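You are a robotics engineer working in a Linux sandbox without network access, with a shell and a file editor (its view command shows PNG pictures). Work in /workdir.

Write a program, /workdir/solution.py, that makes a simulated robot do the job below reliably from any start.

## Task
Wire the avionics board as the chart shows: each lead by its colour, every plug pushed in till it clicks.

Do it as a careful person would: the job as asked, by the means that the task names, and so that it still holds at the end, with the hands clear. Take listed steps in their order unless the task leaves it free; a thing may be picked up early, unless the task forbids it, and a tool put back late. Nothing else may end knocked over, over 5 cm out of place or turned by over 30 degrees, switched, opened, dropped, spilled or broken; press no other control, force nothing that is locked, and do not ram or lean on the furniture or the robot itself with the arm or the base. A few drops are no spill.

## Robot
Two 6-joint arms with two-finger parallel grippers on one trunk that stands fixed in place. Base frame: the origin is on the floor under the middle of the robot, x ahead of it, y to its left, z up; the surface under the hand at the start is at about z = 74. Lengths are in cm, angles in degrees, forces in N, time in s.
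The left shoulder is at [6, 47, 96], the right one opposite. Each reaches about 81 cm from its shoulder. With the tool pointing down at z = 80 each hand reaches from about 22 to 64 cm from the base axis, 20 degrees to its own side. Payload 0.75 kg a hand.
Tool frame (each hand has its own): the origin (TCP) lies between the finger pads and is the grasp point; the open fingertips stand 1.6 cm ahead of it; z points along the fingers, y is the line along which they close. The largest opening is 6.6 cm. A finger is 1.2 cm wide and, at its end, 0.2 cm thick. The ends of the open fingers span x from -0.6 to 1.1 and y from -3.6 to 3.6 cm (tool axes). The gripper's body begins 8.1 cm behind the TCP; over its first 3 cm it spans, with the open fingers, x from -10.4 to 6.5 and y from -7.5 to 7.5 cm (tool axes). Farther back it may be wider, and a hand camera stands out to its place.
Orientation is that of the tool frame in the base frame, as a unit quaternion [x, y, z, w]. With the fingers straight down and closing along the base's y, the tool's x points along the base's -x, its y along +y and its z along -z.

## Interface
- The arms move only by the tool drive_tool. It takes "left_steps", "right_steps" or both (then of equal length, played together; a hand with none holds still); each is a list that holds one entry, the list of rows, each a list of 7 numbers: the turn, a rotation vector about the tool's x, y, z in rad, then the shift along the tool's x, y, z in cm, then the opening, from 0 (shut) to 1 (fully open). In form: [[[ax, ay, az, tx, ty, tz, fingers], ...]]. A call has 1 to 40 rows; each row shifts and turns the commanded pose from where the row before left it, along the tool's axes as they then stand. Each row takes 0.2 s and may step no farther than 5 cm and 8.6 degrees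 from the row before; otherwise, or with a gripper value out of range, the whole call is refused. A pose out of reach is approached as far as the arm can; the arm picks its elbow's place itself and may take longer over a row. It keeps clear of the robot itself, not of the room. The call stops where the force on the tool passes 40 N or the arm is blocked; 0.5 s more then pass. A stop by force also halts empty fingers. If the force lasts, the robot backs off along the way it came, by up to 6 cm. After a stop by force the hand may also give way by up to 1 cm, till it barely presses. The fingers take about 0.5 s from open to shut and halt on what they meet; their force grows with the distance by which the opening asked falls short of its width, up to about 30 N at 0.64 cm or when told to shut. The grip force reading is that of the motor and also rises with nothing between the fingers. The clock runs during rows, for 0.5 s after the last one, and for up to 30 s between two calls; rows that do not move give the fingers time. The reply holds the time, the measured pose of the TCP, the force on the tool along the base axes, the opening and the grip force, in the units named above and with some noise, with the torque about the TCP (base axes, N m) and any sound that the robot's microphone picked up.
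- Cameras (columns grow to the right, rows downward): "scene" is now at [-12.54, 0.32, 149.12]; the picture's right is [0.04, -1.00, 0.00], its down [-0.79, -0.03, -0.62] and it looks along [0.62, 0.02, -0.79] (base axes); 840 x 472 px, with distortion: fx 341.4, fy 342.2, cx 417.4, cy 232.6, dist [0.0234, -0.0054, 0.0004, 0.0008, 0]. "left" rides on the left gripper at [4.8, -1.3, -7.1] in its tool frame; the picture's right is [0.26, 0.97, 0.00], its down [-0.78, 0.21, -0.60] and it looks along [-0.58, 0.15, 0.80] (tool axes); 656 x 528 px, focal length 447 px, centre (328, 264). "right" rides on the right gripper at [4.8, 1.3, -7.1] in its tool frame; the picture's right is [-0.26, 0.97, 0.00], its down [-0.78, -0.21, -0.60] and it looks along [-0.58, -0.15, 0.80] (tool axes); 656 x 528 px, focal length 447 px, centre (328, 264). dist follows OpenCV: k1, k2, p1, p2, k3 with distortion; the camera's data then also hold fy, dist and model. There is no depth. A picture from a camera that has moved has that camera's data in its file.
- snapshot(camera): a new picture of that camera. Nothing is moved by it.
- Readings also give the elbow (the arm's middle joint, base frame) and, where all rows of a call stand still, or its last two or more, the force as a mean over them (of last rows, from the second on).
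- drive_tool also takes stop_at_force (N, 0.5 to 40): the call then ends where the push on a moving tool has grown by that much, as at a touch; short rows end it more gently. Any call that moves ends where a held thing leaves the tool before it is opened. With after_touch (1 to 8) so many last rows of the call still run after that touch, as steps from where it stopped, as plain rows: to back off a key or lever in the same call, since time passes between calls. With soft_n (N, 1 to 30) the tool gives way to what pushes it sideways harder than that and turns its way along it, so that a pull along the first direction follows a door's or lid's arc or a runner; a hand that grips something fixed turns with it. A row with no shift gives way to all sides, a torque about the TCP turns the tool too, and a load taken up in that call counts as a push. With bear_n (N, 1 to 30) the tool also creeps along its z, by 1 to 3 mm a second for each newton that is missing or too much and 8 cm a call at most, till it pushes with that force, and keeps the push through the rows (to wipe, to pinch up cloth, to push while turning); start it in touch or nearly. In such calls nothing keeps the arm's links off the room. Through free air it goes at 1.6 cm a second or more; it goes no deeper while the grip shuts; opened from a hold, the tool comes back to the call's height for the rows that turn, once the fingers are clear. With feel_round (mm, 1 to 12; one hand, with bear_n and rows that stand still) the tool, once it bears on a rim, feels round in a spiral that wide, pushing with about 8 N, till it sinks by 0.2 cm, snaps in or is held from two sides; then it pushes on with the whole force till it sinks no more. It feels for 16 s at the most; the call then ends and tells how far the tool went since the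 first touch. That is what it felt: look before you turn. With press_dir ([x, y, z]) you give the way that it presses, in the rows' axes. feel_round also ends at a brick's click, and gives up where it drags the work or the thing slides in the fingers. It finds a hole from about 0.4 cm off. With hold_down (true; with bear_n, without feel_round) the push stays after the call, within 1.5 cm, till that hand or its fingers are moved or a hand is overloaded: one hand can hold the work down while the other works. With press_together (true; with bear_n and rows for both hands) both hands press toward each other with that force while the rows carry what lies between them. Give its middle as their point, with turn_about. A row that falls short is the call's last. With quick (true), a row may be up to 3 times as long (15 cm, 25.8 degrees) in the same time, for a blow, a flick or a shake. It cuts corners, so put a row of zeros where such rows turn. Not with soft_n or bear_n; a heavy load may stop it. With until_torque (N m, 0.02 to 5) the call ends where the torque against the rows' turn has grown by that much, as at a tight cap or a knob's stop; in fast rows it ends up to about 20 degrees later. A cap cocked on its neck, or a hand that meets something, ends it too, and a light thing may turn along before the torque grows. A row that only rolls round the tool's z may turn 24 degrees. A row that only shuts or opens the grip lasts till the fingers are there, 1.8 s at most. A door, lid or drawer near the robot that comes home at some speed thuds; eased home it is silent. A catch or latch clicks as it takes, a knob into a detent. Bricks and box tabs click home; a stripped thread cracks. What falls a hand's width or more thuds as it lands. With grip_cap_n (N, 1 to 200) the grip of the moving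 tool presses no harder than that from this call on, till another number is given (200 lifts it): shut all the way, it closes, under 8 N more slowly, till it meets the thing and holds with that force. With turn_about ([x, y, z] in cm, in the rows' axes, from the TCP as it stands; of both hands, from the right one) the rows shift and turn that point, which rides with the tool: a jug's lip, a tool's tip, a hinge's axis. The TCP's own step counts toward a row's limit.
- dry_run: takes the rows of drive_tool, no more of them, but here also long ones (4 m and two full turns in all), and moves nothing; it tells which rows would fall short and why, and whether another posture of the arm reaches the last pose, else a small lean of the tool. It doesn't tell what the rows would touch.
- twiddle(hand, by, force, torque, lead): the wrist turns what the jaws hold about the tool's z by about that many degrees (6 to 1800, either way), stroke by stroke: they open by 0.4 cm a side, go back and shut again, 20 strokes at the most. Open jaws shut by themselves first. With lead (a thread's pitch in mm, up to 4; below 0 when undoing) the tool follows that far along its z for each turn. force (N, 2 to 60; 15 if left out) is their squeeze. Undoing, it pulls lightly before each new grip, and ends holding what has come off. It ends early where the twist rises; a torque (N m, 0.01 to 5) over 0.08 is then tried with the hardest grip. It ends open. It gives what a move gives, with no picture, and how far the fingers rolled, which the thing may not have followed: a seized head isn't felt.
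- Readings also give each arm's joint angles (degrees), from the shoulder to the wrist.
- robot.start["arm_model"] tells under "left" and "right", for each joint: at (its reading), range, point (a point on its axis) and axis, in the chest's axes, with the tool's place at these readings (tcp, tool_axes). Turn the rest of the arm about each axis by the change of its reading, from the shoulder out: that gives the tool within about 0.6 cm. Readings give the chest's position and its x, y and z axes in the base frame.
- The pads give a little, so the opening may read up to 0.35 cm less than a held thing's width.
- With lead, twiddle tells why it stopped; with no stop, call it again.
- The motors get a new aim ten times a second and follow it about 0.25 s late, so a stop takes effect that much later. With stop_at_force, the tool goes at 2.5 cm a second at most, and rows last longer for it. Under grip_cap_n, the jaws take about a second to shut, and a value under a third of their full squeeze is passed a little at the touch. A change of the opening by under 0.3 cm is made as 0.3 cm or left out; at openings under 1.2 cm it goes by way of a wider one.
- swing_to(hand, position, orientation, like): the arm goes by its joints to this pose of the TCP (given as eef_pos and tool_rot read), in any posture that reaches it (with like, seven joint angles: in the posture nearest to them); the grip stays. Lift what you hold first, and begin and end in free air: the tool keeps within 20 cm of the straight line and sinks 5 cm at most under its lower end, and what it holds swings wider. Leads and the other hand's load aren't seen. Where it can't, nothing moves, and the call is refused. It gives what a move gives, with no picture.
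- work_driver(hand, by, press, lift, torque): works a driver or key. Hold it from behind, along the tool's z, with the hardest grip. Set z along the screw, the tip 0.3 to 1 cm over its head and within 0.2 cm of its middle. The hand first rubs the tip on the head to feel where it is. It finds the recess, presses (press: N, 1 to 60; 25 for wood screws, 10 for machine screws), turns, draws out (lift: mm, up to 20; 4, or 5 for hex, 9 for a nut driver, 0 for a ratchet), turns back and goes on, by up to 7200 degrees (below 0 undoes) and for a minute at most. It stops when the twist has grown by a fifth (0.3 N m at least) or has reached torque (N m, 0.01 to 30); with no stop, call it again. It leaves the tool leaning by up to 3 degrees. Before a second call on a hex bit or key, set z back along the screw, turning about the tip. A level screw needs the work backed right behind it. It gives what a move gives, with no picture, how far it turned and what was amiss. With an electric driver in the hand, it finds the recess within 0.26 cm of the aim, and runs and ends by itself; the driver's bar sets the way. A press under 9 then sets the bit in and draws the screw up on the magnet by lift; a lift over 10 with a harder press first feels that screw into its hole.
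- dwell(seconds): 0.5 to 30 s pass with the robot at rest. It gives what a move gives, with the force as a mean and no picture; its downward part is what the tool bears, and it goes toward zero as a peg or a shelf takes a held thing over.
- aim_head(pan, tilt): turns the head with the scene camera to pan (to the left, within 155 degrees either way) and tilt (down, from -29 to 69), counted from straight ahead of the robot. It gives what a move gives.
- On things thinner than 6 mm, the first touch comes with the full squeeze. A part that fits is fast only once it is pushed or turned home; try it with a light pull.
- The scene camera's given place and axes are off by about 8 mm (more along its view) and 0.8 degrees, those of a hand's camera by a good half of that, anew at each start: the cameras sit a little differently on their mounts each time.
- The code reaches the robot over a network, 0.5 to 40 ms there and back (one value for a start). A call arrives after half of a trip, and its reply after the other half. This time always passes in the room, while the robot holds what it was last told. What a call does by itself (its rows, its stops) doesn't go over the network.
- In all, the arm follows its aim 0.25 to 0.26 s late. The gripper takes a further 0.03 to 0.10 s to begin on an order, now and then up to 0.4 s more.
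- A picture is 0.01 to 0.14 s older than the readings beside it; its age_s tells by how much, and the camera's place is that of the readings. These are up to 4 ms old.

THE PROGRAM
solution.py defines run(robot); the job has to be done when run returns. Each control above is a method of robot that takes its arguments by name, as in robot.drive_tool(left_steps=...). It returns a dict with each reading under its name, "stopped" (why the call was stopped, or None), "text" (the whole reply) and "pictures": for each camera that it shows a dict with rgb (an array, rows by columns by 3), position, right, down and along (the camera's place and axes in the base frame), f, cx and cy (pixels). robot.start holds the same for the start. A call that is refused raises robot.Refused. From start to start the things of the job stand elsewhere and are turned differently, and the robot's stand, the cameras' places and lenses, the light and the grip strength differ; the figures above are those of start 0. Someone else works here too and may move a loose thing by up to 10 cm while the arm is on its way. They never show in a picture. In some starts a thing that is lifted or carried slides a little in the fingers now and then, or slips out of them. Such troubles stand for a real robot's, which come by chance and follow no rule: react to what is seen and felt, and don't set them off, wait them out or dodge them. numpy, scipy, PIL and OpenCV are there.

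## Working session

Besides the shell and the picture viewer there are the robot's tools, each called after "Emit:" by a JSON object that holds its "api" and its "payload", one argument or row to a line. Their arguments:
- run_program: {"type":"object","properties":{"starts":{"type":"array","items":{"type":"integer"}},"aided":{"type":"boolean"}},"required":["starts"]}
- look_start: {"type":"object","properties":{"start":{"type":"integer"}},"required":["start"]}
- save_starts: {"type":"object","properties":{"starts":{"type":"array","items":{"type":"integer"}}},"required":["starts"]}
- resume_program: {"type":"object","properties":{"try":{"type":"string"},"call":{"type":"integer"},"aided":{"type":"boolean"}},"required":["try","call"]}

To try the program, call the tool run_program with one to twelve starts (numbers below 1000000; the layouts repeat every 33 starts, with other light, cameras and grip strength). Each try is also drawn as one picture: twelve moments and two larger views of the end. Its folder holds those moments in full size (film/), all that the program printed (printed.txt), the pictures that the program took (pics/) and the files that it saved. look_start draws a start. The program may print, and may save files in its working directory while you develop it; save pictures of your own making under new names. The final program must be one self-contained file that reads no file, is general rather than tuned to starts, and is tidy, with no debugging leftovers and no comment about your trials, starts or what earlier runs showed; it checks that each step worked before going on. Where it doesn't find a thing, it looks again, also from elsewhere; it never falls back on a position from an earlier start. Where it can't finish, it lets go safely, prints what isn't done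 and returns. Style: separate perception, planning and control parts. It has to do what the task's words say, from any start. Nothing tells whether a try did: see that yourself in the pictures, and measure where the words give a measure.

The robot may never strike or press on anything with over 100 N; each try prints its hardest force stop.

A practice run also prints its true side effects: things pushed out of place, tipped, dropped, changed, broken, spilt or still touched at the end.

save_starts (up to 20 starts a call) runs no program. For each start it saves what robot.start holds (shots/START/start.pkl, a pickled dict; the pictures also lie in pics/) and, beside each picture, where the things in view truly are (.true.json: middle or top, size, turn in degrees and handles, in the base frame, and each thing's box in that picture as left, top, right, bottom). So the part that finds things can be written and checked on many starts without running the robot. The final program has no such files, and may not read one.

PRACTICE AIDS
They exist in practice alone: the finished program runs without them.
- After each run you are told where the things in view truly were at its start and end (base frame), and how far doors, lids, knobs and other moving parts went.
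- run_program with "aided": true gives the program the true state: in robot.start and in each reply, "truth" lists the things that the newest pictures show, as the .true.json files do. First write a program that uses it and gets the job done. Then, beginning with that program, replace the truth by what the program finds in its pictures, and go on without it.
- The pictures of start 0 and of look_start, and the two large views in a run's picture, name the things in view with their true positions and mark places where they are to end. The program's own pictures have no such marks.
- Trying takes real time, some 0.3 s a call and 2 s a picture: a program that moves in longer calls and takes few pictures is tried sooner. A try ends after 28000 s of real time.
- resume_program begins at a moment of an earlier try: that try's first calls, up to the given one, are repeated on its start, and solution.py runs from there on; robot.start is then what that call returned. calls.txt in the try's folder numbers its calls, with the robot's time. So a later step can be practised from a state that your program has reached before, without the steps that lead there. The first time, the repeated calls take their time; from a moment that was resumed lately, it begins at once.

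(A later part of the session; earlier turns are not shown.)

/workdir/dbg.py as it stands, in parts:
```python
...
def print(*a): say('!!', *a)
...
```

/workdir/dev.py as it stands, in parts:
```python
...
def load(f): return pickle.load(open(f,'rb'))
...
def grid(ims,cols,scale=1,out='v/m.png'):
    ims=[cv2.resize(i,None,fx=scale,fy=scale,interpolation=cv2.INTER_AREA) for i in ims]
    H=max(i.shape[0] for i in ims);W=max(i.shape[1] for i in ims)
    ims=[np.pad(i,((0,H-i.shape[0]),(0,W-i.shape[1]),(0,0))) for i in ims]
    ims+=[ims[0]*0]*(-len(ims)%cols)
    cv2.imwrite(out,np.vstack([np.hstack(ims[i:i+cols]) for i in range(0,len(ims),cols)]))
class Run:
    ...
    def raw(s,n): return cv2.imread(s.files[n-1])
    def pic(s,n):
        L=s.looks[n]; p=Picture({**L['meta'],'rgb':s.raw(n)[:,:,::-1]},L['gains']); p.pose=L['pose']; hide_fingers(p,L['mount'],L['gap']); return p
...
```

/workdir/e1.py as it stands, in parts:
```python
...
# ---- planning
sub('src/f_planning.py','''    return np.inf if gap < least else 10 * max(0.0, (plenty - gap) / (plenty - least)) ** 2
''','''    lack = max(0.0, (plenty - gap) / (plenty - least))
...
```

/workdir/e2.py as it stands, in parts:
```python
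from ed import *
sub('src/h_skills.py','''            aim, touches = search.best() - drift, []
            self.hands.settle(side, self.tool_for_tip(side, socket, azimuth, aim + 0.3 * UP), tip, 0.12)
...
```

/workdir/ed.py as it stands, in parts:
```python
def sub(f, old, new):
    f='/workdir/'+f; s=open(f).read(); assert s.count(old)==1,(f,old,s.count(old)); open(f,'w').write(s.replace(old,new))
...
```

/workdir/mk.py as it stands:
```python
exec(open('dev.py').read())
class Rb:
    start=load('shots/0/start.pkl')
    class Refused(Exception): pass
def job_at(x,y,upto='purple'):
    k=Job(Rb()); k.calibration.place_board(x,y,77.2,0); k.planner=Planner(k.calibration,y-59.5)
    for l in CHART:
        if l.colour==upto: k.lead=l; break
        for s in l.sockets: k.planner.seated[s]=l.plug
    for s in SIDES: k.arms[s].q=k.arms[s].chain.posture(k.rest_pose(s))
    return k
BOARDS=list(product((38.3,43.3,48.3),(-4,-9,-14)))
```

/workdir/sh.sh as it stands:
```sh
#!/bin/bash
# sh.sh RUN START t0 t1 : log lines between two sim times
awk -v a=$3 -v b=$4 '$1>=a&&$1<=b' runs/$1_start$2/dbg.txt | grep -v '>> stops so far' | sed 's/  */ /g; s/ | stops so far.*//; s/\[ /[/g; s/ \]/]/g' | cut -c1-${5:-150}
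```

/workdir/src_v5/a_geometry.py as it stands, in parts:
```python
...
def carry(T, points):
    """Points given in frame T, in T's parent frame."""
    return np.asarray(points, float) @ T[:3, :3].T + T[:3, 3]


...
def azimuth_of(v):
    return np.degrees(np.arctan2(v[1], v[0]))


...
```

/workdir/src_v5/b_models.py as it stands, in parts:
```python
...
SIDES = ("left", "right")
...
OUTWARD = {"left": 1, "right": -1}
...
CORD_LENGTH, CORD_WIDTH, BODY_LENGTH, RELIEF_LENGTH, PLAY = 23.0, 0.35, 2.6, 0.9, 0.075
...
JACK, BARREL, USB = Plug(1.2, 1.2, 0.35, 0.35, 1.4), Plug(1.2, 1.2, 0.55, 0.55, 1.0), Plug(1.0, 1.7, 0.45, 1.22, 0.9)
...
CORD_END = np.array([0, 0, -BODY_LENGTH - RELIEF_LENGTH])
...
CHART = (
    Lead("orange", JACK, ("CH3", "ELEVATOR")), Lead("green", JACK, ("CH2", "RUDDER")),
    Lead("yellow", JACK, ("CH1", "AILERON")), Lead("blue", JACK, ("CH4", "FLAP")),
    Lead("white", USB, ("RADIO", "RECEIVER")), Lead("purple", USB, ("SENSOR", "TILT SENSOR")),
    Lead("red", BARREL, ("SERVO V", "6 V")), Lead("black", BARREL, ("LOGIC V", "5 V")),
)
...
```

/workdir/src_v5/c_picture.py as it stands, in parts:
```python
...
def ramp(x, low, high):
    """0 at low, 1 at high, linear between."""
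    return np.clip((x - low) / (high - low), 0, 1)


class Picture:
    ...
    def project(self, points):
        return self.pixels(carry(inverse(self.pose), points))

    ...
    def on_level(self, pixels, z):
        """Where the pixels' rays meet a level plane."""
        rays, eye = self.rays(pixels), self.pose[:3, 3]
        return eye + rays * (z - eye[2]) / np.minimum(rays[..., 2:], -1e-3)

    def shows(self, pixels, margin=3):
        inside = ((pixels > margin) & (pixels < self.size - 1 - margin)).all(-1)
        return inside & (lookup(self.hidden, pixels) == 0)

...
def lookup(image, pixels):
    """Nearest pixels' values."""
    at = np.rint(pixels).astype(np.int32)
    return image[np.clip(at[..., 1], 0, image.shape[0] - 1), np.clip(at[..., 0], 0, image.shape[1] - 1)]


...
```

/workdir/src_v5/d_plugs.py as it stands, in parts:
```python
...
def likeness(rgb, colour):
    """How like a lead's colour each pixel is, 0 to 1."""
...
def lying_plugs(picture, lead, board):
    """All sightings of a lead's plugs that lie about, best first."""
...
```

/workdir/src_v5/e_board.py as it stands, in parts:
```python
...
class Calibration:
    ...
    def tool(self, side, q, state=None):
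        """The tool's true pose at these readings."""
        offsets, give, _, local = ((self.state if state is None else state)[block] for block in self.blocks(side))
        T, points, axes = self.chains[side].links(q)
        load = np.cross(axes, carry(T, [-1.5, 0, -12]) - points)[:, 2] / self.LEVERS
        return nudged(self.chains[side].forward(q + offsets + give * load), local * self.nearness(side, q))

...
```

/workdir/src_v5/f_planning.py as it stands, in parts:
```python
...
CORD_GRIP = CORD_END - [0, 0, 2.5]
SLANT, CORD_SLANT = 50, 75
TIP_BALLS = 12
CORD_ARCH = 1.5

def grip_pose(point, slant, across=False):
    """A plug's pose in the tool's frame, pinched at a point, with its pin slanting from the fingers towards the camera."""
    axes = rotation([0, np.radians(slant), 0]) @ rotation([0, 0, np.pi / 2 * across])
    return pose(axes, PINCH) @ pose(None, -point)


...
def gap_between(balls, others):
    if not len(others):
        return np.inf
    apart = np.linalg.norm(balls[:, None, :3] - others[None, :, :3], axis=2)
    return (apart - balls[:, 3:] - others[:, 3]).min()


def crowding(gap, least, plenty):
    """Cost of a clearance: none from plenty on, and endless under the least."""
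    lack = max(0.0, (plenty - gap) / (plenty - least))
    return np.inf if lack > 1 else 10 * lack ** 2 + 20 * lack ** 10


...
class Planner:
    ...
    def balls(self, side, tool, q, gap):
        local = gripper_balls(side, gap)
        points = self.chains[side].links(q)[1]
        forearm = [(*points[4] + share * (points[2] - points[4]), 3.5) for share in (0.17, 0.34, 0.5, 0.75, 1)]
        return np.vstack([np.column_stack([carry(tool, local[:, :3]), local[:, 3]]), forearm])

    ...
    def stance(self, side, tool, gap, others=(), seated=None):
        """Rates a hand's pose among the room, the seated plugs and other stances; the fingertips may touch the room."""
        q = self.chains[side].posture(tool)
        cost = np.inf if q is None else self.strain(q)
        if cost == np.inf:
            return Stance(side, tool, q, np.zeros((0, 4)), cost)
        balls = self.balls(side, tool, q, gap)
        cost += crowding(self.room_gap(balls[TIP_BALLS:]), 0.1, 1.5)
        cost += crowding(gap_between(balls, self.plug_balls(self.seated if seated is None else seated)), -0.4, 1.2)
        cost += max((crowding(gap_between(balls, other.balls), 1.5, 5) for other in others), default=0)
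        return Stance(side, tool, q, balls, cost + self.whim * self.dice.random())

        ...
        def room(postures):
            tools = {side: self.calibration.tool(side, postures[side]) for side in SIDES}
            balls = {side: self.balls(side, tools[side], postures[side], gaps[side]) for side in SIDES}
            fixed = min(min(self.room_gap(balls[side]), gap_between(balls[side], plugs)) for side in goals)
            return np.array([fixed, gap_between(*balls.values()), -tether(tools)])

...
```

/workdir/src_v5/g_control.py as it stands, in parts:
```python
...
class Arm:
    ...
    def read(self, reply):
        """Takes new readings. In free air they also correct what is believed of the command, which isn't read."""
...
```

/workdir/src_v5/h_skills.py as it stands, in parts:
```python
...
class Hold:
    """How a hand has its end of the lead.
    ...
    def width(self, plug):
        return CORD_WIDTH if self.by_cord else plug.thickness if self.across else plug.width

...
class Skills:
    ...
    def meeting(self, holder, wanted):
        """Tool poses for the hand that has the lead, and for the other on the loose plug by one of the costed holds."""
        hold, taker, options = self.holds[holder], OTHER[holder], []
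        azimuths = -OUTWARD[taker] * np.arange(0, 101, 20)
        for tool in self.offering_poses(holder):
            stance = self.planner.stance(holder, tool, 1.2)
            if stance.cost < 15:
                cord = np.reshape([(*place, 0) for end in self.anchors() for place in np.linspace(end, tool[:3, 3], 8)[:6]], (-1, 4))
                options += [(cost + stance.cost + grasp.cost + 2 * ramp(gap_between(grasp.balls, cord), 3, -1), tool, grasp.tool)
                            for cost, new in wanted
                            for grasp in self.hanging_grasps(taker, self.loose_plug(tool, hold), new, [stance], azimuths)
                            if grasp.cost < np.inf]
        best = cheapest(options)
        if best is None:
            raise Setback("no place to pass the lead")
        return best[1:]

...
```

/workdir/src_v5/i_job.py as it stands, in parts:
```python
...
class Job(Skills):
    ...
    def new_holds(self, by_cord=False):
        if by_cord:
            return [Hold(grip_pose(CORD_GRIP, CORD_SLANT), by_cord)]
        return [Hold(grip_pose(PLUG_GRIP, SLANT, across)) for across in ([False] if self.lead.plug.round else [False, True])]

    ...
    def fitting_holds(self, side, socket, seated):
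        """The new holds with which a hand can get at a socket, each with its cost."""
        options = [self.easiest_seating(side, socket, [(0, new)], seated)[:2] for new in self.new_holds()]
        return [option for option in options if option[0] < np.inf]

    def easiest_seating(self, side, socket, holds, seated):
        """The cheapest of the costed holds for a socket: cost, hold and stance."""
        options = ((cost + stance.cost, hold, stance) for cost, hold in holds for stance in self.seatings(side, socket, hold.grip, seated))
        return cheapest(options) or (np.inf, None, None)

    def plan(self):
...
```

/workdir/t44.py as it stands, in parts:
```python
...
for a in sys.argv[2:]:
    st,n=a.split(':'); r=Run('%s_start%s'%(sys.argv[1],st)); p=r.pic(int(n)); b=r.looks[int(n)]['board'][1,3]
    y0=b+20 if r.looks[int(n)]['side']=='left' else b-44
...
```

View /workdir/v/m.png

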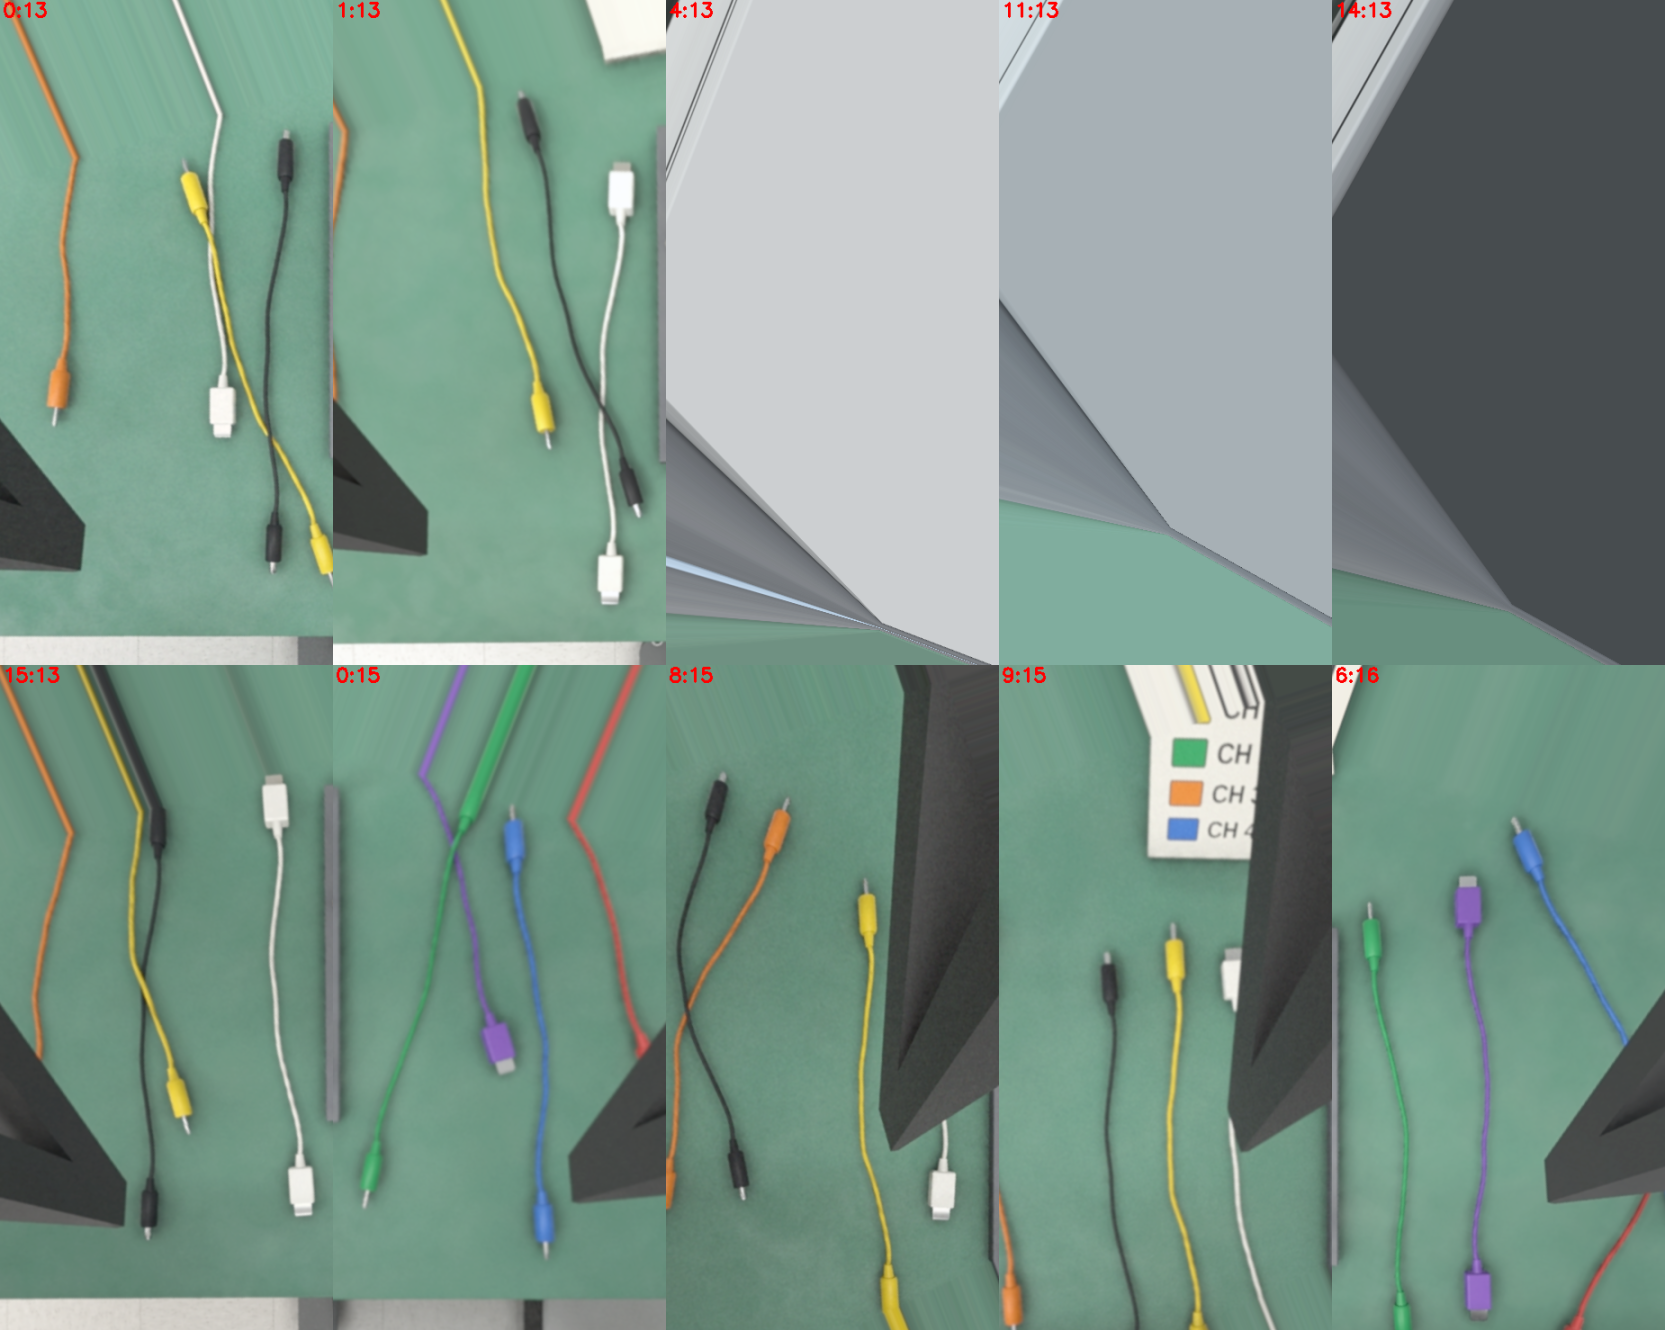

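```bash
cd /workdir && cat > t45.py <<'E'
from dev import *
import re
rows=[]
for d in sorted(glob.glob('runs/%s_start*'%sys.argv[1])):
    R=Run(d[5:]); calls={e[1]:e[3] for e in R.log if e[0]=='call'}
    L=open(d+'/dbg.txt').read().split('\n'); on=None
    for l in L:
        m=re.match(r'\s*\d+ c(\d+) TAKE_FROM_TABLE (\w+) (\w+)',l)
        if m: on=m.groups(); marks=[]
        m=re.search(r'mark ([\d.]+)',l)
        if m and on: marks.append(m.group(1))
        m=re.match(r'\s*\d+ c(\d+)\s+closed (\w+) ([\d.]+) grip \[(.*?)\] slant (\d+) az (-?\d+)',l)
        if m and on:
            c=int(m.group(1)); s=on[2]
            print(d[14:].ljust(3),on[1][:3],s[0],'az',m.group(6).rjust(4),'Fz',[round(calls[k][s+'_ft_force'][2]) for k in range(c-4,c+1) if k in calls],'z',[calls[k][s+'_eef_pos'][2] for k in range(c-2,c+1) if k in calls],m.group(3),*marks); on=None
E
python t45.py 017 | sort -k2,2 | awk '{print}' | cut -c1-120
```

```text
1   bla l az  -22 Fz [2, 9, 17, 18, 20] z [75.63, 75.63, 75.62] 1.06 0.84 0.87
6   bla l az -136 Fz [2, 1, 2, 3] z [76.15, 75.07, 75.06] 1.04 0.92 0.92
8   bla l az   47 Fz [1, 4, 7, 10, 9] z [75.64, 75.63, 75.63] 1.05 0.92 0.94
9   bla l az    4 Fz [3, 16, 23, 20, 18] z [75.11, 75.13, 75.13] 1.05 0.94 0.91
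0   blu r az -175 Fz [2, 2, 10, 10] z [76.52, 75.47, 75.46] 1.04 0.94 0.94
1   blu r az  177 Fz [1, 2, 5, 8] z [76.46, 75.42, 75.41] 1.06 0.95 0.94
4   blu r az -179 Fz [2, 1, 6, 8] z [76.85, 75.67, 75.66] 1.05 0.94 0.95
6   blu r az -156 Fz [2, 1, 6, 5] z [76.53, 75.39, 75.4] 1.04 0.97 0.98
8   blu r az  180 Fz [2, 3, 7, 5] z [76.48, 75.26, 75.27] 1.05 0.96 0.97
9   blu r az -179 Fz [-4, 18, 20, 21, 23] z [75.02, 75.02, 75.02] 1.05 0.94 0.95
0   gre r az  169 Fz [1, 1, 2, 5] z [76.46, 75.37, 75.34] 1.04 0.97 0.95
1   gre r az  172 Fz [2, 0, 2, 6] z [76.51, 75.39, 75.37] 1.06 0.93 0.95
4   gre r az -178 Fz [1, 1, 9, 10] z [76.91, 75.86, 75.86] 1.05 0.96 0.97
6   gre r az -175 Fz [2, 5, 5, 4] z [75.21, 75.21, 75.2] 1.04 0.98 0.97
8   gre r az  164 Fz [2, 1, 8, 7] z [76.16, 75.18, 75.17] 1.05 0.94 0.97
9   gre r az  158 Fz [1, 1, 4, 4] z [75.66, 75.55, 75.55] 1.05 0.95 0.96
0   ora l az  174 Fz [3, 10, 5, 13, 10] z [75.36, 75.35, 75.35] 1.05 0.96 0.95
1   ora l az  177 Fz [1, 2, 7, 9] z [76.09, 75.03, 75.04] 1.03 0.96 0.93
4   ora l az -180 Fz [2, 2, 2, 6] z [76.17, 75.02, 75.0] 1.05 0.95 0.96
6   ora l az -174 Fz [2, 2, 6, 7] z [76.35, 75.18, 75.18] 1.04 0.94 0.96
8   ora l az  170 Fz [2, 0, 5, 6] z [76.95, 75.81, 75.8] 1.05 0.95 0.99
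9   ora l az -175 Fz [2, 6, 17, 20, 19] z [75.2, 75.2, 75.2] 1.05 0.96 0.94
0   pur r az -161 Fz [2, 1, 4, 4] z [76.56, 75.54, 75.52] 1.6 0.97 0.97
1   pur r az -163 Fz [1, 9, 12, 14, 12] z [75.44, 75.44, 75.45] 1.58 1.00 0.92
6   pur r az    2 Fz [0, 1, 4, 2] z [76.49, 75.33, 75.38] 1.6 1.00 1.00
6   pur r az -179 Fz [10, 17, 21, 3, 1] z [75.22, 75.22, 75.24] 2.97 0.97 0.94
8   pur r az -175 Fz [2, 2, 13, 16] z [76.33, 75.24, 75.22] 1.6 0.99 0.92
9   pur r az  178 Fz [2, 8, 14, 19, 20] z [75.01, 75.0, 75.04] 1.6 0.99 0.92
0   red r az -161 Fz [2, 7, -1, 2, 1] z [75.62, 75.61, 75.61] 1.05 0.91 0.94
1   red r az  176 Fz [2, 2, 4, 6] z [76.64, 75.45, 75.45] 1.06 0.95 0.95
6   red r az  -23 Fz [2, -4, 10, 7] z [76.72, 75.32, 75.34] 1.04 0.96 0.96
8   red r az  180 Fz [1, 15, 16, 19, 20] z [75.28, 75.28, 75.29] 1.05 0.95 0.97
9   red r az -157 Fz [2, 2, 2, 2] z [76.42, 75.22, 75.18] 1.05 0.96 0.96
0   whi l az  175 Fz [1, 7, 9, 9, 7] z [75.37, 75.37, 75.38] 1.6 0.99 0.98
1   whi l az  178 Fz [1, 2, 10, 9] z [76.01, 74.98, 74.98] 1.58 1.00 0.98
4   whi l az    2 Fz [2, 2, 6, 1] z [75.09, 75.23, 75.27] 2.98 1.00 1.00
6   whi l az  -98 Fz [2, 2, 5, 4] z [76.1, 75.03, 75.02] 1.6 0.99 0.99
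8   whi l az  176 Fz [11, 15, 20, 1, 0] z [75.83, 75.87, 75.88] 3.01 1.00 0.98
8   whi l az  178 Fz [2, 11, 16, 21, 2] z [75.83, 75.83, 75.82] 1.6 1.00 0.98
9   whi l az    5 Fz [1, 1, 4, 3] z [76.41, 75.22, 75.2] 1.6 1.00 0.94
0   yel l az -161 Fz [2, 7, 9, 10, 8] z [75.23, 75.23, 75.2] 1.05 0.93 0.95
1   yel l az -168 Fz [2, 8, 5, 7, 8] z [74.98, 74.98, 74.99] 1.03 0.96 0.94
4   yel l az    2 Fz [2, 1, 2, 1] z [76.63, 75.37, 75.34] 1.05 0.98 0.96
6   yel l az    8 Fz [1, 2, 4, 3] z [76.59, 75.39, 75.39] 1.04 1.00 0.98
8   yel l az -177 Fz [2, 1, 4, 6] z [77.0, 75.84, 75.83] 1.05 0.97 0.96
9   yel l az    4 Fz [2, 2, 4, 2] z [76.36, 75.2, 75.2] 1.05 0.97 0.97
11  bla l az   16 Fz [2, 2, 7, 5] z [76.39, 75.39, 75.4] 1.05 0.92 0.93
14  bla l az  176 Fz [2, 2, 2, 5] z [76.88, 75.66, 75.63] 1.05 0.93 0.93
21  bla l az -171 Fz [2, 2, 3, 7] z [77.06, 75.9, 75.88] 1.06 0.93 0.96
22  bla l az  177 Fz [0, 12, 10, 16, 16] z [75.46, 75.45, 75.46] 1.05 0.93 0.93
24  bla l az  168 Fz [1, 4, 8, 10, 9] z [75.65, 75.65, 75.65] 1.06 0.92 0.93
11  blu r az  172 Fz [2, 0, 7, 8] z [76.05, 74.94, 74.93] 1.05 0.95 0.95
14  blu r az  180 Fz [1, 2, 3, 2] z [76.64, 75.43, 75.4] 1.05 0.95 0.96
15  blu r az  177 Fz [2, 1, 4, 5] z [77.04, 75.79, 75.78] 1.04 0.95 0.95
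21  blu r az  177 Fz [2, 0, 6, 8] z [76.58, 75.5, 75.49] 1.06 0.96 0.96
22  blu r az -179 Fz [1, 2, 9, 8] z [76.88, 75.77, 75.78] 1.05 0.97 0.94
24  blu r az -177 Fz [1, 1, 3, 6] z [76.39, 75.15, 75.13] 1.06 0.97 0.95
11  gre r az  162 Fz [2, 2, 7, 7] z [75.88, 74.75, 74.76] 1.05 0.95 0.96
14  gre r az  166 Fz [2, 1, 2, 3] z [76.9, 75.62, 75.63] 1.05 0.94 0.96
15  gre r az  -11 Fz [2, 2, 2, 1] z [76.76, 75.59, 75.59] 1.04 0.97 0.96
21  gre r az -177 Fz [1, 1, 6, 8] z [76.78, 75.59, 75.59] 1.06 0.96 0.98
22  gre r az  177 Fz [3, 3, 1, 5] z [76.86, 75.83, 75.79] 1.05 0.95 0.95
24  gre r az  176 Fz [1, 2, 1, 3] z [76.54, 75.34, 75.34] 1.06 0.94 0.94
11  ora l az -165 Fz [1, 0, 5, 7] z [77.27, 76.15, 76.15] 1.02 0.95 0.96
14  ora l az  177 Fz [2, 2, 1, 3] z [76.84, 75.72, 75.64] 1.05 0.95 0.96
15  ora l az  173 Fz [2, 1, 1, 2] z [76.59, 75.34, 75.33] 1.04 0.97 0.96
21  ora l az  175 Fz [1, 1, 3, 6] z [77.06, 75.95, 75.94] 1.06 0.95 0.95
22  ora l az -167 Fz [2, 1, 3, 3] z [76.77, 75.56, 75.53] 1.05 0.96 0.95
24  ora l az  175 Fz [1, 1, 1, 4] z [76.84, 75.79, 75.75] 1.06 0.94 0.94
11  pur r az  -23 Fz [2, -3, 1, 5, 5] z [76.02, 75.89, 75.87] 1.61 1.00 0.99
14  pur r az  179 Fz [1, 1, 5, 7] z [76.51, 75.47, 75.45] 1.59 0.99 0.97
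15  pur r az  168 Fz [2, 2, 2, 4] z [77.09, 75.77, 75.76] 1.57 0.99 0.98
21  pur r az  180 Fz [1, 1, 9, 9] z [76.56, 75.49, 75.51] 1.61 0.97 0.99
22  pur r az -174 Fz [2, 8, 14, 17, 16] z [75.79, 75.8, 75.78] 1.6 1.00 0.91
24  pur l az -162 Fz [2, -2, 2, 2] z [76.59, 75.49, 75.46] 1.61 0.85 0.90
24  pur l az -169 Fz [2, 2, 8, 8] z [76.66, 75.49, 75.49] 1.61 0.91 0.96
24  pur r az  178 Fz [2, 2, -4, 1] z [75.54, 75.47, 75.48] 1.61 0.88 0.84
11  red r az -164 Fz [1, 2, 3, 4] z [76.48, 75.23, 75.2] 1.05 0.96 0.94
14  red r az -159 Fz [1, 2, 2, 6] z [76.45, 75.22, 75.2] 1.05 0.95 0.94
21  red r az -172 Fz [2, -3, 2, 5] z [76.56, 75.3, 75.26] 1.06 0.96 0.96
22  red r az  173 Fz [0, 2, 4, 6] z [76.99, 75.8, 75.79] 1.05 0.93 0.94
24  red r az -177 Fz [1, 2, 6, 7] z [76.12, 75.09, 75.06] 1.06 0.95 0.94
11  whi l az    1 Fz [3, 2, 6, 3] z [76.34, 75.27, 75.27] 1.61 1.00 0.99
14  whi l az    4 Fz [2, 1, 3, 3] z [76.46, 75.33, 75.37] 1.6 1.00 1.00
15  whi l az -176 Fz [2, 1, 9, 8] z [76.47, 75.39, 75.38] 1.57 1.00 0.99
21  whi l az -177 Fz [2, 2, 0, 6, 6] z [75.84, 75.82, 75.82] 1.59 1.00 1.00
22  whi l az    9 Fz [2, -3, 4, 4] z [76.32, 75.26, 75.25] 1.6 1.00 1.00
24  whi l az   72 Fz [1, 2, 1, 8] z [76.62, 75.55, 75.55] 1.6 0.96 0.95
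11  yel l az -156 Fz [0, 1, 2, 1] z [77.37, 76.24, 76.18] 1.05 0.95 0.96
14  yel l az  166 Fz [2, 1, 2, 3] z [76.9, 75.69, 75.69] 1.05 0.95 0.96
15  yel l az -164 Fz [2, 1, 5, 4] z [76.44, 75.34, 75.36] 1.04 0.93 0.95
21  yel l az  171 Fz [2, 2, 3, 3, 3] z [75.93, 75.92, 75.92] 1.06 0.94 0.95
22  yel l az  177 Fz [2, -4, 1, 3, 3] z [75.75, 75.49, 75.47] 1.05 0.98 0.96
24  yel l az  166 Fz [1, 2, 2, 5] z [76.72, 75.61, 75.59] 1.06 0.94 0.95
```

```bash
cd /workdir && for r in 013 014 015 016 017; do for d in runs/${r}_start*; do grep -H -B6 'slipped' $d/dbg.txt | grep -E 'slipped|[A-Z]{4}_' | sed 's/runs.//; s/.dbg.txt//; s/  */ /g' | cut -c1-120; done; done; ./sh.sh 017 0 898 1400 150 | grep -E '!!|>>|^ ?[0-9]+ c[0-9]+ [A-Z]' | cut -c1-130 | head -40
```

```text
013_start19- 60 c46 PASS_FREE_END blue right plug
013_start19: 64 c47 !! blue lead: the lead has slipped from the right hand
016_start1- 792 c575 PLUG_IN purple right TILT SENSOR
016_start1: 799 c576 !! purple lead: the lead has slipped from the right hand
017_start0- 702 c482 PLUG_IN purple right TILT SENSOR
017_start0: 710 c487 !! purple lead: the lead has slipped from the right hand
 898 c608 LAY_DOWN purple
 916 c614 RESULT purple False
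 916 c615 LOOK_OVER purple
 916 c615 RECOVER purple
 946 c633 TAKE_FROM_TABLE red right
 958 c645 PLAN red
 958 c645 PASS_LOOSE_PLUG red right
 973 c651 TAKE_HANGING red left plug
 978 c658 PLAN red
 978 c658 PLUG_IN red left 6 V
 994 c670 >> heard: snap
 1003 c675 PLUG_IN red right SERVO V
 1016 c685 >> heard: snap
 1023 c690 LAY_DOWN red
 1023 c690 RESULT red True
 1078 c719 !! black lead: the lead is not to be seen
 1078 c719 RECOVER black
 1146 c758 !! black lead: the lead is not to be seen
 1146 c758 RECOVER black
 1218 c797 TAKE_FROM_TABLE black right
 1225 c799 !! black lead: the plug isn't where it was
 1225 c799 RECOVER black
 1300 c836 Traceback (most recent call last):
```

```bash
cd /workdir && python - <<'E'
exec(open('dev.py').read())
import re
# slant and grip drift between successive measurements of the same hold
for d in sorted(glob.glob('runs/01[67]_start*')):
    last={}; out=[]
    for l in open(d+'/dbg.txt'):
        m=re.match(r'\s*(\d+) c\d+\s+closed (\w+)',l)
        if m: last.pop(m.group(2),None)
        m=re.match(r'\s*(\d+) c\d+\s+hold (\w+) True \[(.*?)\] slant (\d+)',l)
        if m:
            v=np.array(m.group(3).split(),float); s=int(m.group(4))
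            if m.group(2) in last:
                a,b=last[m.group(2)]
                if np.linalg.norm(v-a)>.2 or abs(s-b)>4: out.append('t%s %.2f/%+d'%(m.group(1),np.linalg.norm(v-a),s-b))
            last[m.group(2)]=(v,s)
    print(d[5:],*out)
E
```

```text
016_start0 t427 0.25/+1 t891 0.07/+6 t967 0.26/+5
016_start1 t1219 1.00/-8
016_start10
016_start11
016_start17
016_start18 t595 0.12/+6
016_start2
016_start23 t516 0.24/+2 t615 0.09/+5
016_start4 t736 0.04/+6 t875 0.05/+6 t891 0.01/-5
016_start6 t631 0.03/+5
016_start8
016_start9 t989 0.25/+7
017_start0 t436 0.26/+30
017_start1
017_start11
017_start14
017_start15
017_start21
017_start22
017_start24
017_start4
017_start6 t482 0.43/+1
017_start8
017_start9
```

```bash
cd /workdir
python - <<'E'
from ed import *
sub('src/f_planning.py','''TIP_BALLS = 12
''','''TIP_BALLS, FINGER_BALLS = 12, 32
''')
sub('src/f_planning.py','''    if not len(others):
        return np.inf
''','''    if not len(balls) or not len(others):
        return np.inf
''')
sub('src/f_planning.py','''def crowding(gap, least, plenty):''','''def hand_gap(balls, others):
    """Clearance between two hands. Finger and finger are granted more, since they have to meet at a plug."""
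    return min(gap_between(balls[:FINGER_BALLS], others[:FINGER_BALLS]) + 1.3,
               gap_between(balls[FINGER_BALLS:], others), gap_between(balls[:FINGER_BALLS], others[FINGER_BALLS:]))


def crowding(gap, least, plenty):''')
sub('src/f_planning.py','''        cost += max((crowding(gap_between(balls, other.balls), 1.5, 5) for other in others), default=0)
''','''        cost += max((crowding(hand_gap(balls, other.balls), 1.5, 5) for other in others), default=0)
        cost += 25 * ramp(tool[1, 2] * OUTWARD[side], 0.45, 0.75)
''')
sub('src/f_planning.py','''        """Rates a hand's pose among the room, the seated plugs and other stances; the fingertips may touch the room."""
''','''        """Rates a hand's pose among the room, the seated plugs and other stances; the fingertips may touch the room.

        A hand that points back to its own side costs more, for it winds the cord round its fingers on the way there.
        """
''')
sub('src/h_skills.py','''            stance = self.planner.stance(holder, tool, 1.2)
''','''            stance = self.planner.stance(holder, tool, hold.width(self.lead.plug))
''')
E
cat > t42.py <<'E'
exec(open('mk.py').read())
for x,y in BOARDS:
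    k=job_at(x,y); out=[]
    for side in SIDES:
        for s in k.lead.sockets:
            out.append(side[0]+':'+s[:4]+' '+'/'.join('%.0f'%k.easiest_seating(side,s,[(0,h)],k.planner.seated)[0] for h in k.new_holds()))
    print(x,y,'  '.join(out))
    for first_s,second in permutations(k.lead.sockets):
        k=job_at(x,y); k.planner.seated[first_s]=USB; wanted=k.fitting_holds('right',second,k.planner.seated); res=[]
        for tw in range(-90,90,22):
            k.holds={'left':Hold(grip_pose(CORD_GRIP,CORD_SLANT),True,tw)}
            try:
                hi,lo=k.meeting('left',wanted); a=k.planner.stance('left',hi,.35); res.append('%d:%.0f/%.0f c%.0f'%(tw,azimuth_of(hi[:3,2]),azimuth_of(lo[:3,2]),a.cost+k.planner.stance('right',lo,4,[a]).cost))
            except Setback: res.append('%d:-'%tw)
        print('    ',first_s[:4],' '.join(res))
E
time python t42.py
```

```text
38.3 -4 l:SENS inf/26  l:TILT inf/3  r:SENS 0/0  r:TILT 2/2
     SENS -90:-100/80 c2 -68:-100/102 c2 -46:-40/94 c4 -24:-40/116 c2 -2:-100/78 c2 20:-100/100 c2 42:-100/122 c4 64:-40/114 c2 86:-100/76 c2
     TILT -90:-20/160 c2 -68:-40/162 c2 -46:-120/14 c4 -24:-40/116 c2 -2:-20/158 c2 20:-40/160 c2 42:-120/102 c3 64:-40/114 c2 86:-20/156 c2
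38.3 -9 l:SENS inf/26  l:TILT inf/inf  r:SENS 0/0  r:TILT 5/4
     SENS -90:-100/80 c2 -68:-100/102 c2 -46:-100/124 c4 -24:-40/116 c2 -2:-100/78 c2 20:-100/100 c2 42:-120/102 c3 64:-40/114 c2 86:-100/76 c2
     TILT -90:-40/140 c2 -68:-40/162 c2 -46:-100/124 c4 -24:-40/116 c2 -2:-40/138 c2 20:-40/160 c2 42:-100/122 c3 64:-40/114 c2 86:-40/136 c2
38.3 -14 l:SENS inf/inf  l:TILT inf/inf  r:SENS 0/0  r:TILT 13/6
     SENS -90:-20/160 c2 -68:-100/102 c2 -46:-100/124 c4 -24:-40/116 c2 -2:-20/158 c2 20:-100/100 c2 42:-120/12 c4 64:-40/114 c2 86:-20/156 c2
     TILT -90:-100/80 c2 -68:-100/102 c2 -46:-100/124 c4 -24:-40/116 c2 -2:-40/138 c2 20:-100/100 c2 42:-100/122 c3 64:-40/114 c2 86:-40/136 c2
43.3 -4 l:SENS inf/26  l:TILT inf/inf  r:SENS 0/0  r:TILT 0/0
     SENS -90:-100/80 c2 -68:-100/102 c2 -46:-100/124 c4 -24:-40/116 c2 -2:-100/78 c2 20:-100/100 c2 42:-120/102 c3 64:-40/114 c2 86:-100/76 c2
     TILT -90:-20/160 c2 -68:-100/102 c2 -46:-100/124 c4 -24:-40/116 c2 -2:-20/158 c2 20:-100/100 c2 42:-100/122 c3 64:-40/114 c2 86:-20/156 c2
43.3 -9 l:SENS inf/38  l:TILT inf/inf  r:SENS 0/0  r:TILT 3/1
     SENS -90:-100/80 c2 -68:-100/102 c2 -46:-100/124 c4 -24:-40/116 c2 -2:-100/78 c2 20:-100/100 c2 42:-120/12 c4 64:-40/114 c2 86:-100/76 c2
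     TILT -90:-40/140 c2 -68:-40/162 c2 -46:-100/124 c4 -24:-40/116 c2 -2:-40/138 c2 20:-100/100 c2 42:-100/122 c3 64:-40/114 c2 86:-40/136 c2
43.3 -14 l:SENS inf/inf  l:TILT inf/inf  r:SENS 0/0  r:TILT 11/1
     SENS -90:-100/80 c2 -68:-100/102 c2 -46:-100/124 c4 -24:-100/146 c12 -2:-20/158 c2 20:-100/100 c2 42:-20/112 c4 64:-40/114 c2 86:-20/156 c2
     TILT -90:-40/140 c2 -68:-100/102 c2 -46:-100/124 c4 -24:-40/116 c2 -2:-40/138 c2 20:-100/100 c2 42:-100/122 c4 64:-40/114 c2 86:-40/136 c2
48.3 -4 l:SENS inf/33  l:TILT inf/inf  r:SENS 0/0  r:TILT 0/0
     SENS -90:-80/100 c2 -68:-100/102 c2 -46:-100/124 c4 -24:-80/76 c2 -2:-80/98 c2 20:-100/100 c2 42:-100/122 c3 64:-80/74 c2 86:-80/96 c2
     TILT -90:-20/160 c2 -68:-100/102 c2 -46:-100/124 c4 -24:-40/116 c2 -2:-20/158 c2 20:-100/100 c2 42:-100/122 c3 64:-40/114 c2 86:-20/156 c2
48.3 -9 l:SENS inf/inf  l:TILT inf/inf  r:SENS 0/0  r:TILT 1/0
     SENS -90:-100/80 c2 -68:-80/122 c2 -46:-100/124 c4 -24:-80/76 c2 -2:-80/98 c2 20:-100/100 c2 42:-20/112 c4 64:-80/74 c2 86:-80/96 c2
     TILT -90:-40/140 c2 -68:-40/162 c2 -46:-100/124 c4 -24:-40/116 c2 -2:-40/138 c2 20:-40/160 c2 42:-100/122 c3 64:-40/114 c2 86:-80/96 c2
48.3 -14 l:SENS inf/inf  l:TILT inf/inf  r:SENS 0/0  r:TILT 8/0
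     SENS -90:-80/100 c2 -68:-80/122 c2 -46:-100/124 c4 -24:-80/76 c2 -2:-80/98 c2 20:-80/120 c2 42:-20/112 c4 64:-80/74 c2 86:-80/96 c2
     TILT -90:-80/100 c3 -68:-80/122 c4 -46:-40/94 c6 -24:-80/76 c4 -2:-80/98 c3 20:-80/120 c4 42:-80/142 c5 64:-80/74 c4 86:-80/96 c3
real	2m28.526s
user	2m27.192s
sys	0m0.399s
```

```bash
cd /workdir && cat >> src/d_plugs.py <<'E'


def free_run(picture, lead, sighting):
    """How far a lying lead runs from this plug before another lies over it; its whole length if none is seen to."""
    own = ((likeness(picture.rgb, lead.colour) > 0.3) & (picture.hidden == 0)).astype(np.uint8)
    middle = picture.project(sighting.middle)
    cv2.line(own, *(tuple(map(int, pixel)) for pixel in (middle, picture.project(carry(sighting.pose, CORD_END)))), 1, 3)
    labels = cv2.connectedComponents(own)[1]
    pixels = np.argwhere(labels == lookup(labels, middle))[:, ::-1]
    distances = np.linalg.norm(picture.on_level(pixels, sighting.middle[2]) - sighting.middle, axis=1)
    around = pixels[distances.argmax()] + np.array(list(product((-4, 0, 4), repeat=2)))
    return min(CORD_LENGTH, distances.max()) if picture.shows(around).all() else CORD_LENGTH
E
cat > t46.py <<'E'
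from dev import *
for d in sorted(glob.glob('runs/%s_start*'%sys.argv[1]),key=lambda d:int(d[14:])):
    R=Run(d[5:]); print(d[5:])
    first_find=min(n for n,c,e,r in R.finds)
    ns=[n for n in range(12,20) if n in R.looks and R.looks[n]['tool'][2,3]>95 and abs(R.looks[n]['tool'][1,3]-R.looks[n]['board'][1,3])>19][:4]
    for lead in CHART:
        out=[]
        for n in ns:
            if (R.looks[n]['side']=='left')!=(lead.colour in('orange','black','yellow','white')): continue
            p=R.pic(n)
            out+=['%d:(%.0f,%.0f) m%.2f r%.0f'%(n,*s.middle[:2],s.mark,free_run(p,lead,s)) for s in lying_plugs(p,lead,R.looks[n]['board'])]
        if any('r23' not in o for o in out): print('  ',lead.colour,*out,sep='  ')
E
time python t46.py 017
```

```text
017_start0
    yellow  13:(56,26) m1.00 r18  13:(30,17) m0.99 r9  14:(30,17) m0.98 r23  14:(56,27) m0.95 r23
    white  13:(41,24) m0.98 r12  14:(41,25) m0.71 r12
    purple  15:(43,-36) m0.96 r14  16:(43,-36) m0.91 r14  16:(69,-28) m0.82 r13
017_start1
    purple  15:(40,-34) m0.99 r16  15:(67,-27) m0.83 r9  16:(66,-27) m0.95 r9  16:(40,-35) m0.93 r18
017_start4
    yellow  14:(33,24) m0.97 r6  14:(60,27) m0.92 r20  15:(60,27) m1.00 r21  15:(33,25) m0.98 r6
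017_start6
    red  16:(21,-41) m0.94 r23  17:(46,-52) m0.98 r13  17:(21,-41) m0.92 r14
017_start8
    orange  14:(58,32) m0.92 r14  15:(32,40) m1.00 r13  15:(58,32) m0.99 r14
    green  16:(30,-29) m0.97 r13  16:(57,-37) m0.89 r14  17:(30,-30) m0.94 r12  17:(57,-37) m0.89 r14
    red  16:(56,-46) m0.91 r23  16:(29,-45) m0.65 r2  17:(56,-46) m0.96 r23  17:(28,-45) m0.94 r23
017_start9
    purple  16:(31,-37) m0.88 r8  16:(58,-39) m0.86 r18  17:(58,-39) m0.94 r18  17:(31,-37) m0.93 r8
    black  14:(20,30) m0.96 r23  14:(47,32) m0.94 r23  14:(48,10) m0.62 r6  15:(47,32) m0.95 r23
017_start11
    orange  14:(40,20) m0.94 r12  15:(39,20) m0.92 r12
    green  16:(55,-31) m0.97 r7  16:(29,-25) m0.96 r20  17:(29,-25) m0.89 r23  17:(55,-30) m0.85 r23
017_start14
    yellow  14:(55,15) m0.98 r14  14:(28,21) m0.97 r13  15:(28,21) m0.97 r13  15:(47,17) m0.63 r23
017_start15
    white  13:(60,21) m1.00 r23  13:(32,19) m1.00 r23  13:(54,11) m0.65 r18  14:(60,21) m0.97 r23  14:(32,19) m0.73 r23
    black  13:(31,30) m0.97 r15  13:(58,29) m0.91 r11  14:(31,30) m0.98 r16  14:(58,29) m0.95 r10
017_start21
    white  14:(41,19) m1.00 r23  15:(35,64) m0.77 r3  15:(68,21) m0.64 r23
017_start22
    blue  15:(34,-43) m1.00 r18  16:(61,-39) m0.99 r8  16:(34,-43) m0.98 r18
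017_start24
    green  16:(32,-27) m0.93 r23  16:(59,-29) m0.91 r23  17:(59,-29) m0.92 r23  17:(47,-29) m0.76 r13  17:(32,-27) m0.68 r23
real	6m9.155s
user	5m56.562s
sys	0m32.394s
```

```bash
cd /workdir && cat > t47.py <<'E'
from dev import *
import re
ims=[]
for a in sys.argv[2:]:
    st,ks=a.split(':'); R=Run('%s_start%s'%(sys.argv[1],st)); ns=[1]+[int(x) for x in re.findall(r'pic (\d+) scene',open(R.dir+'/dbg.txt').read())]
    s=load(f'shots/{int(st)%33}/start.pkl'); by=R.st['state'][1]
    for k in ks.split(','):
        im=R.raw(ns[int(k)]); u=int(420-by*4.3); im=im[130:345,u-215:u+215].copy(); im=(255*(im/255.)**.8).astype('u1')
        cv2.putText(im,'s%s after %s'%(st,k),(3,18),0,.6,(0,0,255),2); ims.append(im)
grid(ims,4,1)
E
python t47.py 017 8:0,1,2,3 11:0,1,2,3 14:0,2,3,4 22:0,3,4,5 4:0,2,3,4
```

```text
(no output)
```

View /workdir/v/m.png

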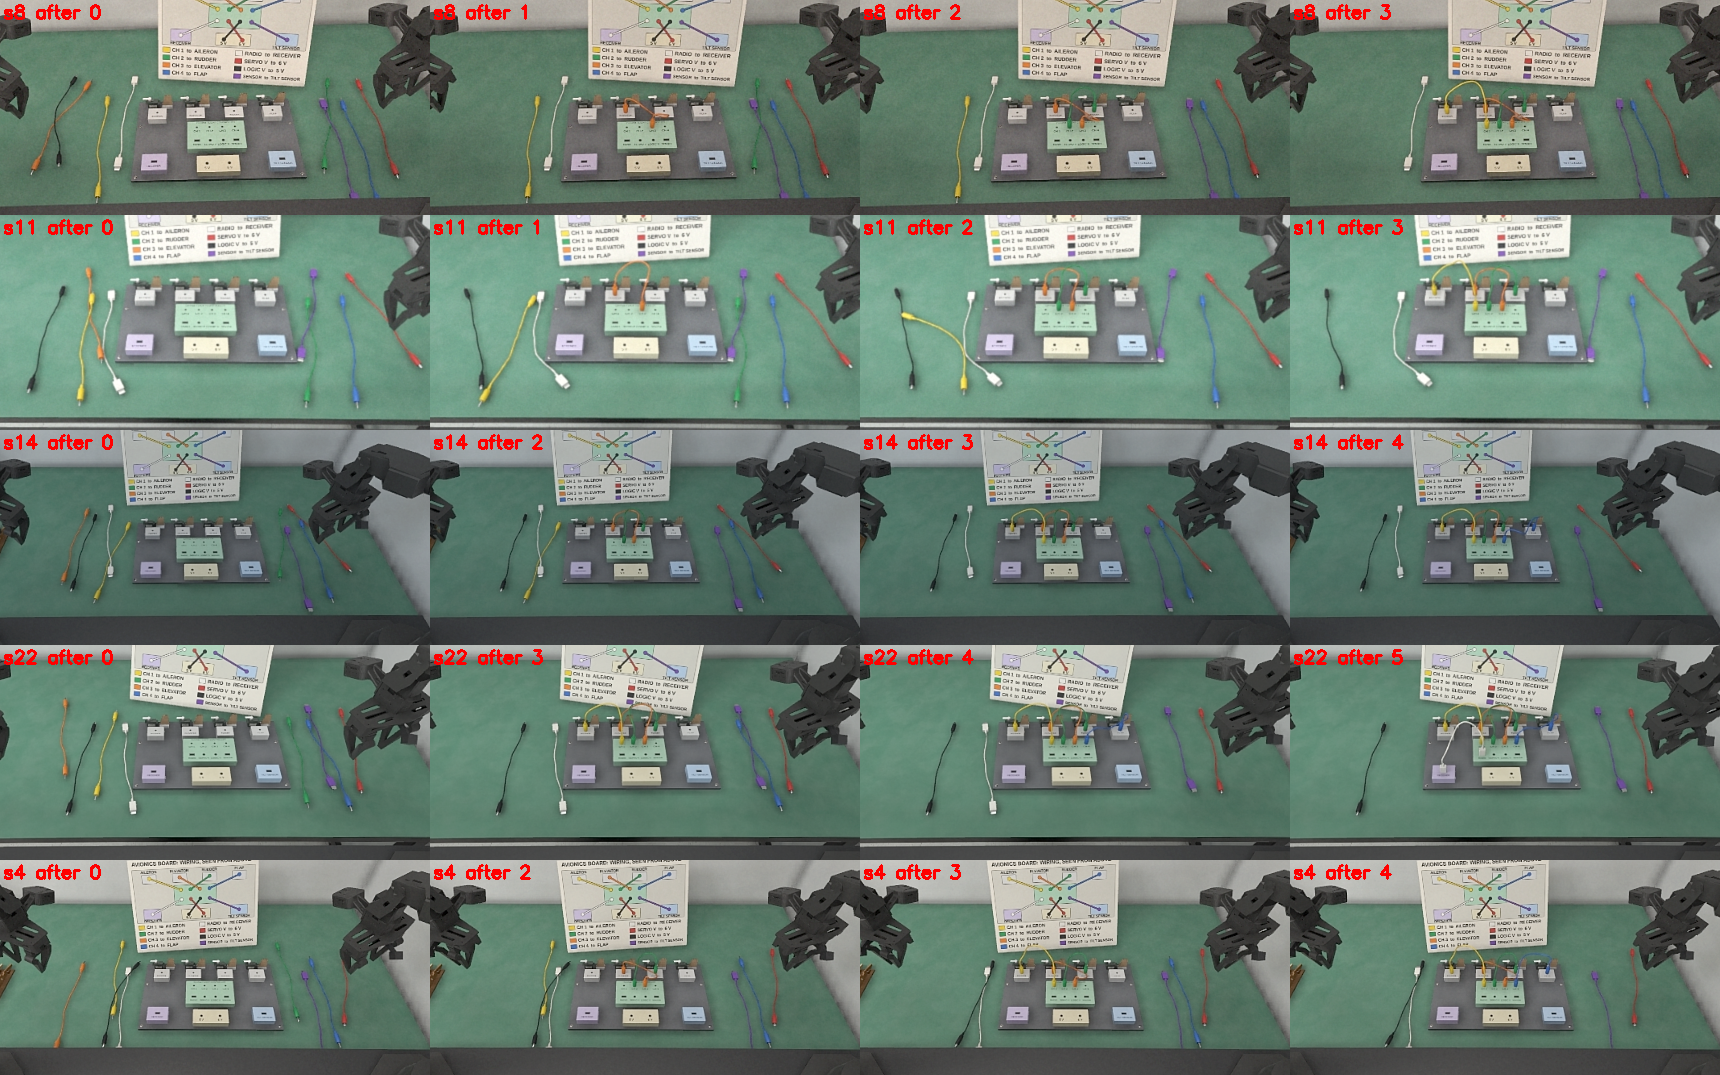

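```bash
cd /workdir && cat > t48.py <<'E'
exec(open('mk.py').read())
L={l.colour:l for l in CHART}
for firsts in sys.argv[1:]:
    order=[L[c] for c in firsts.split(',') if c]; order+=[l for l in CHART if l not in order]
    print(firsts,'->',*[l.colour[:3] for l in order])
    for x,y in [(38.3,-4),(38.3,-14),(43.3,-9),(48.3,-4),(48.3,-14)]:
        k=job_at(x,y,'orange'); out=[]
        for l in order:
            k.lead=l
            try: p=k.plan(); out.append('%4.0f%s'%(p.cost,'c' if any(h.by_cord for h in p.holds.values()) else ' '))
            except Setback: out.append(' inf ')
            for s in l.sockets: k.planner.seated[s]=l.plug
        print('  ',x,'%3d'%y,*out,flush=True)
E
(time python t48.py "" black yellow,blue > v/a.txt) 2>&1 | grep real & python t48.py red black,red > v/b.txt; wait; cat v/a.txt v/b.txt
```

```text
real	1m45.648s
 -> ora gre yel blu whi pur red bla
   38.3  -4    1     1     2     5     2     3     1     6 
   38.3 -14    1     2     1    16c    1    22c    3     7 
   43.3  -9    1     1     2    16c    1    17c    2     6 
   48.3  -4    2     2     4    16c    2    16c    3     6 
   48.3 -14   16c   18c    2    16c    1    16c   10     6 
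black -> bla ora gre yel blu whi pur red
   38.3  -4    1     1     1     2    12     4     3     6 
   38.3 -14    1     1     2     1    16c    3    22c    8 
   43.3  -9    1     1     1     2    16c    2    17c    4 
   48.3  -4    1     2     2     5    16c    3    16c    4 
   48.3 -14    1    16c   18c    2    16c    4    16c   17 
yellow,blue -> yel blu ora gre whi pur red bla
   38.3  -4    2     1     4     9     2     3     1     6 
   38.3 -14    1    16c   10    14     1    22c    3     7 
   43.3  -9    2    11     7    12     1    17c    2     6 
   48.3  -4    2     6    15    11     2    16c    3     6 
   48.3 -14    2    25c   19c   22c    1    16c   10     6 
red -> red ora gre yel blu whi pur bla
   38.3  -4    1     1     1     3    12     2     5     6 
   38.3 -14    1     1     2     1    16c    1    22c    7 
   43.3  -9    1     1     1     2    16c    1    17c    6 
   48.3  -4    1     2     2     9    16c    2    16c    6 
   48.3 -14    8    16c   24c    2    16c    3    16c    6 
black,red -> bla red ora gre yel blu whi pur
   38.3  -4    1     1     1     1     3    12     4     5 
   38.3 -14    1     1     1     2     1    16c    3    22c
   43.3  -9    1     1     1     1     2    16c    2    17c
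   48.3  -4    1     1     2     2     9    16c    3    16c
   48.3 -14    1     8    16c   24c    2    16c    8    16c
```

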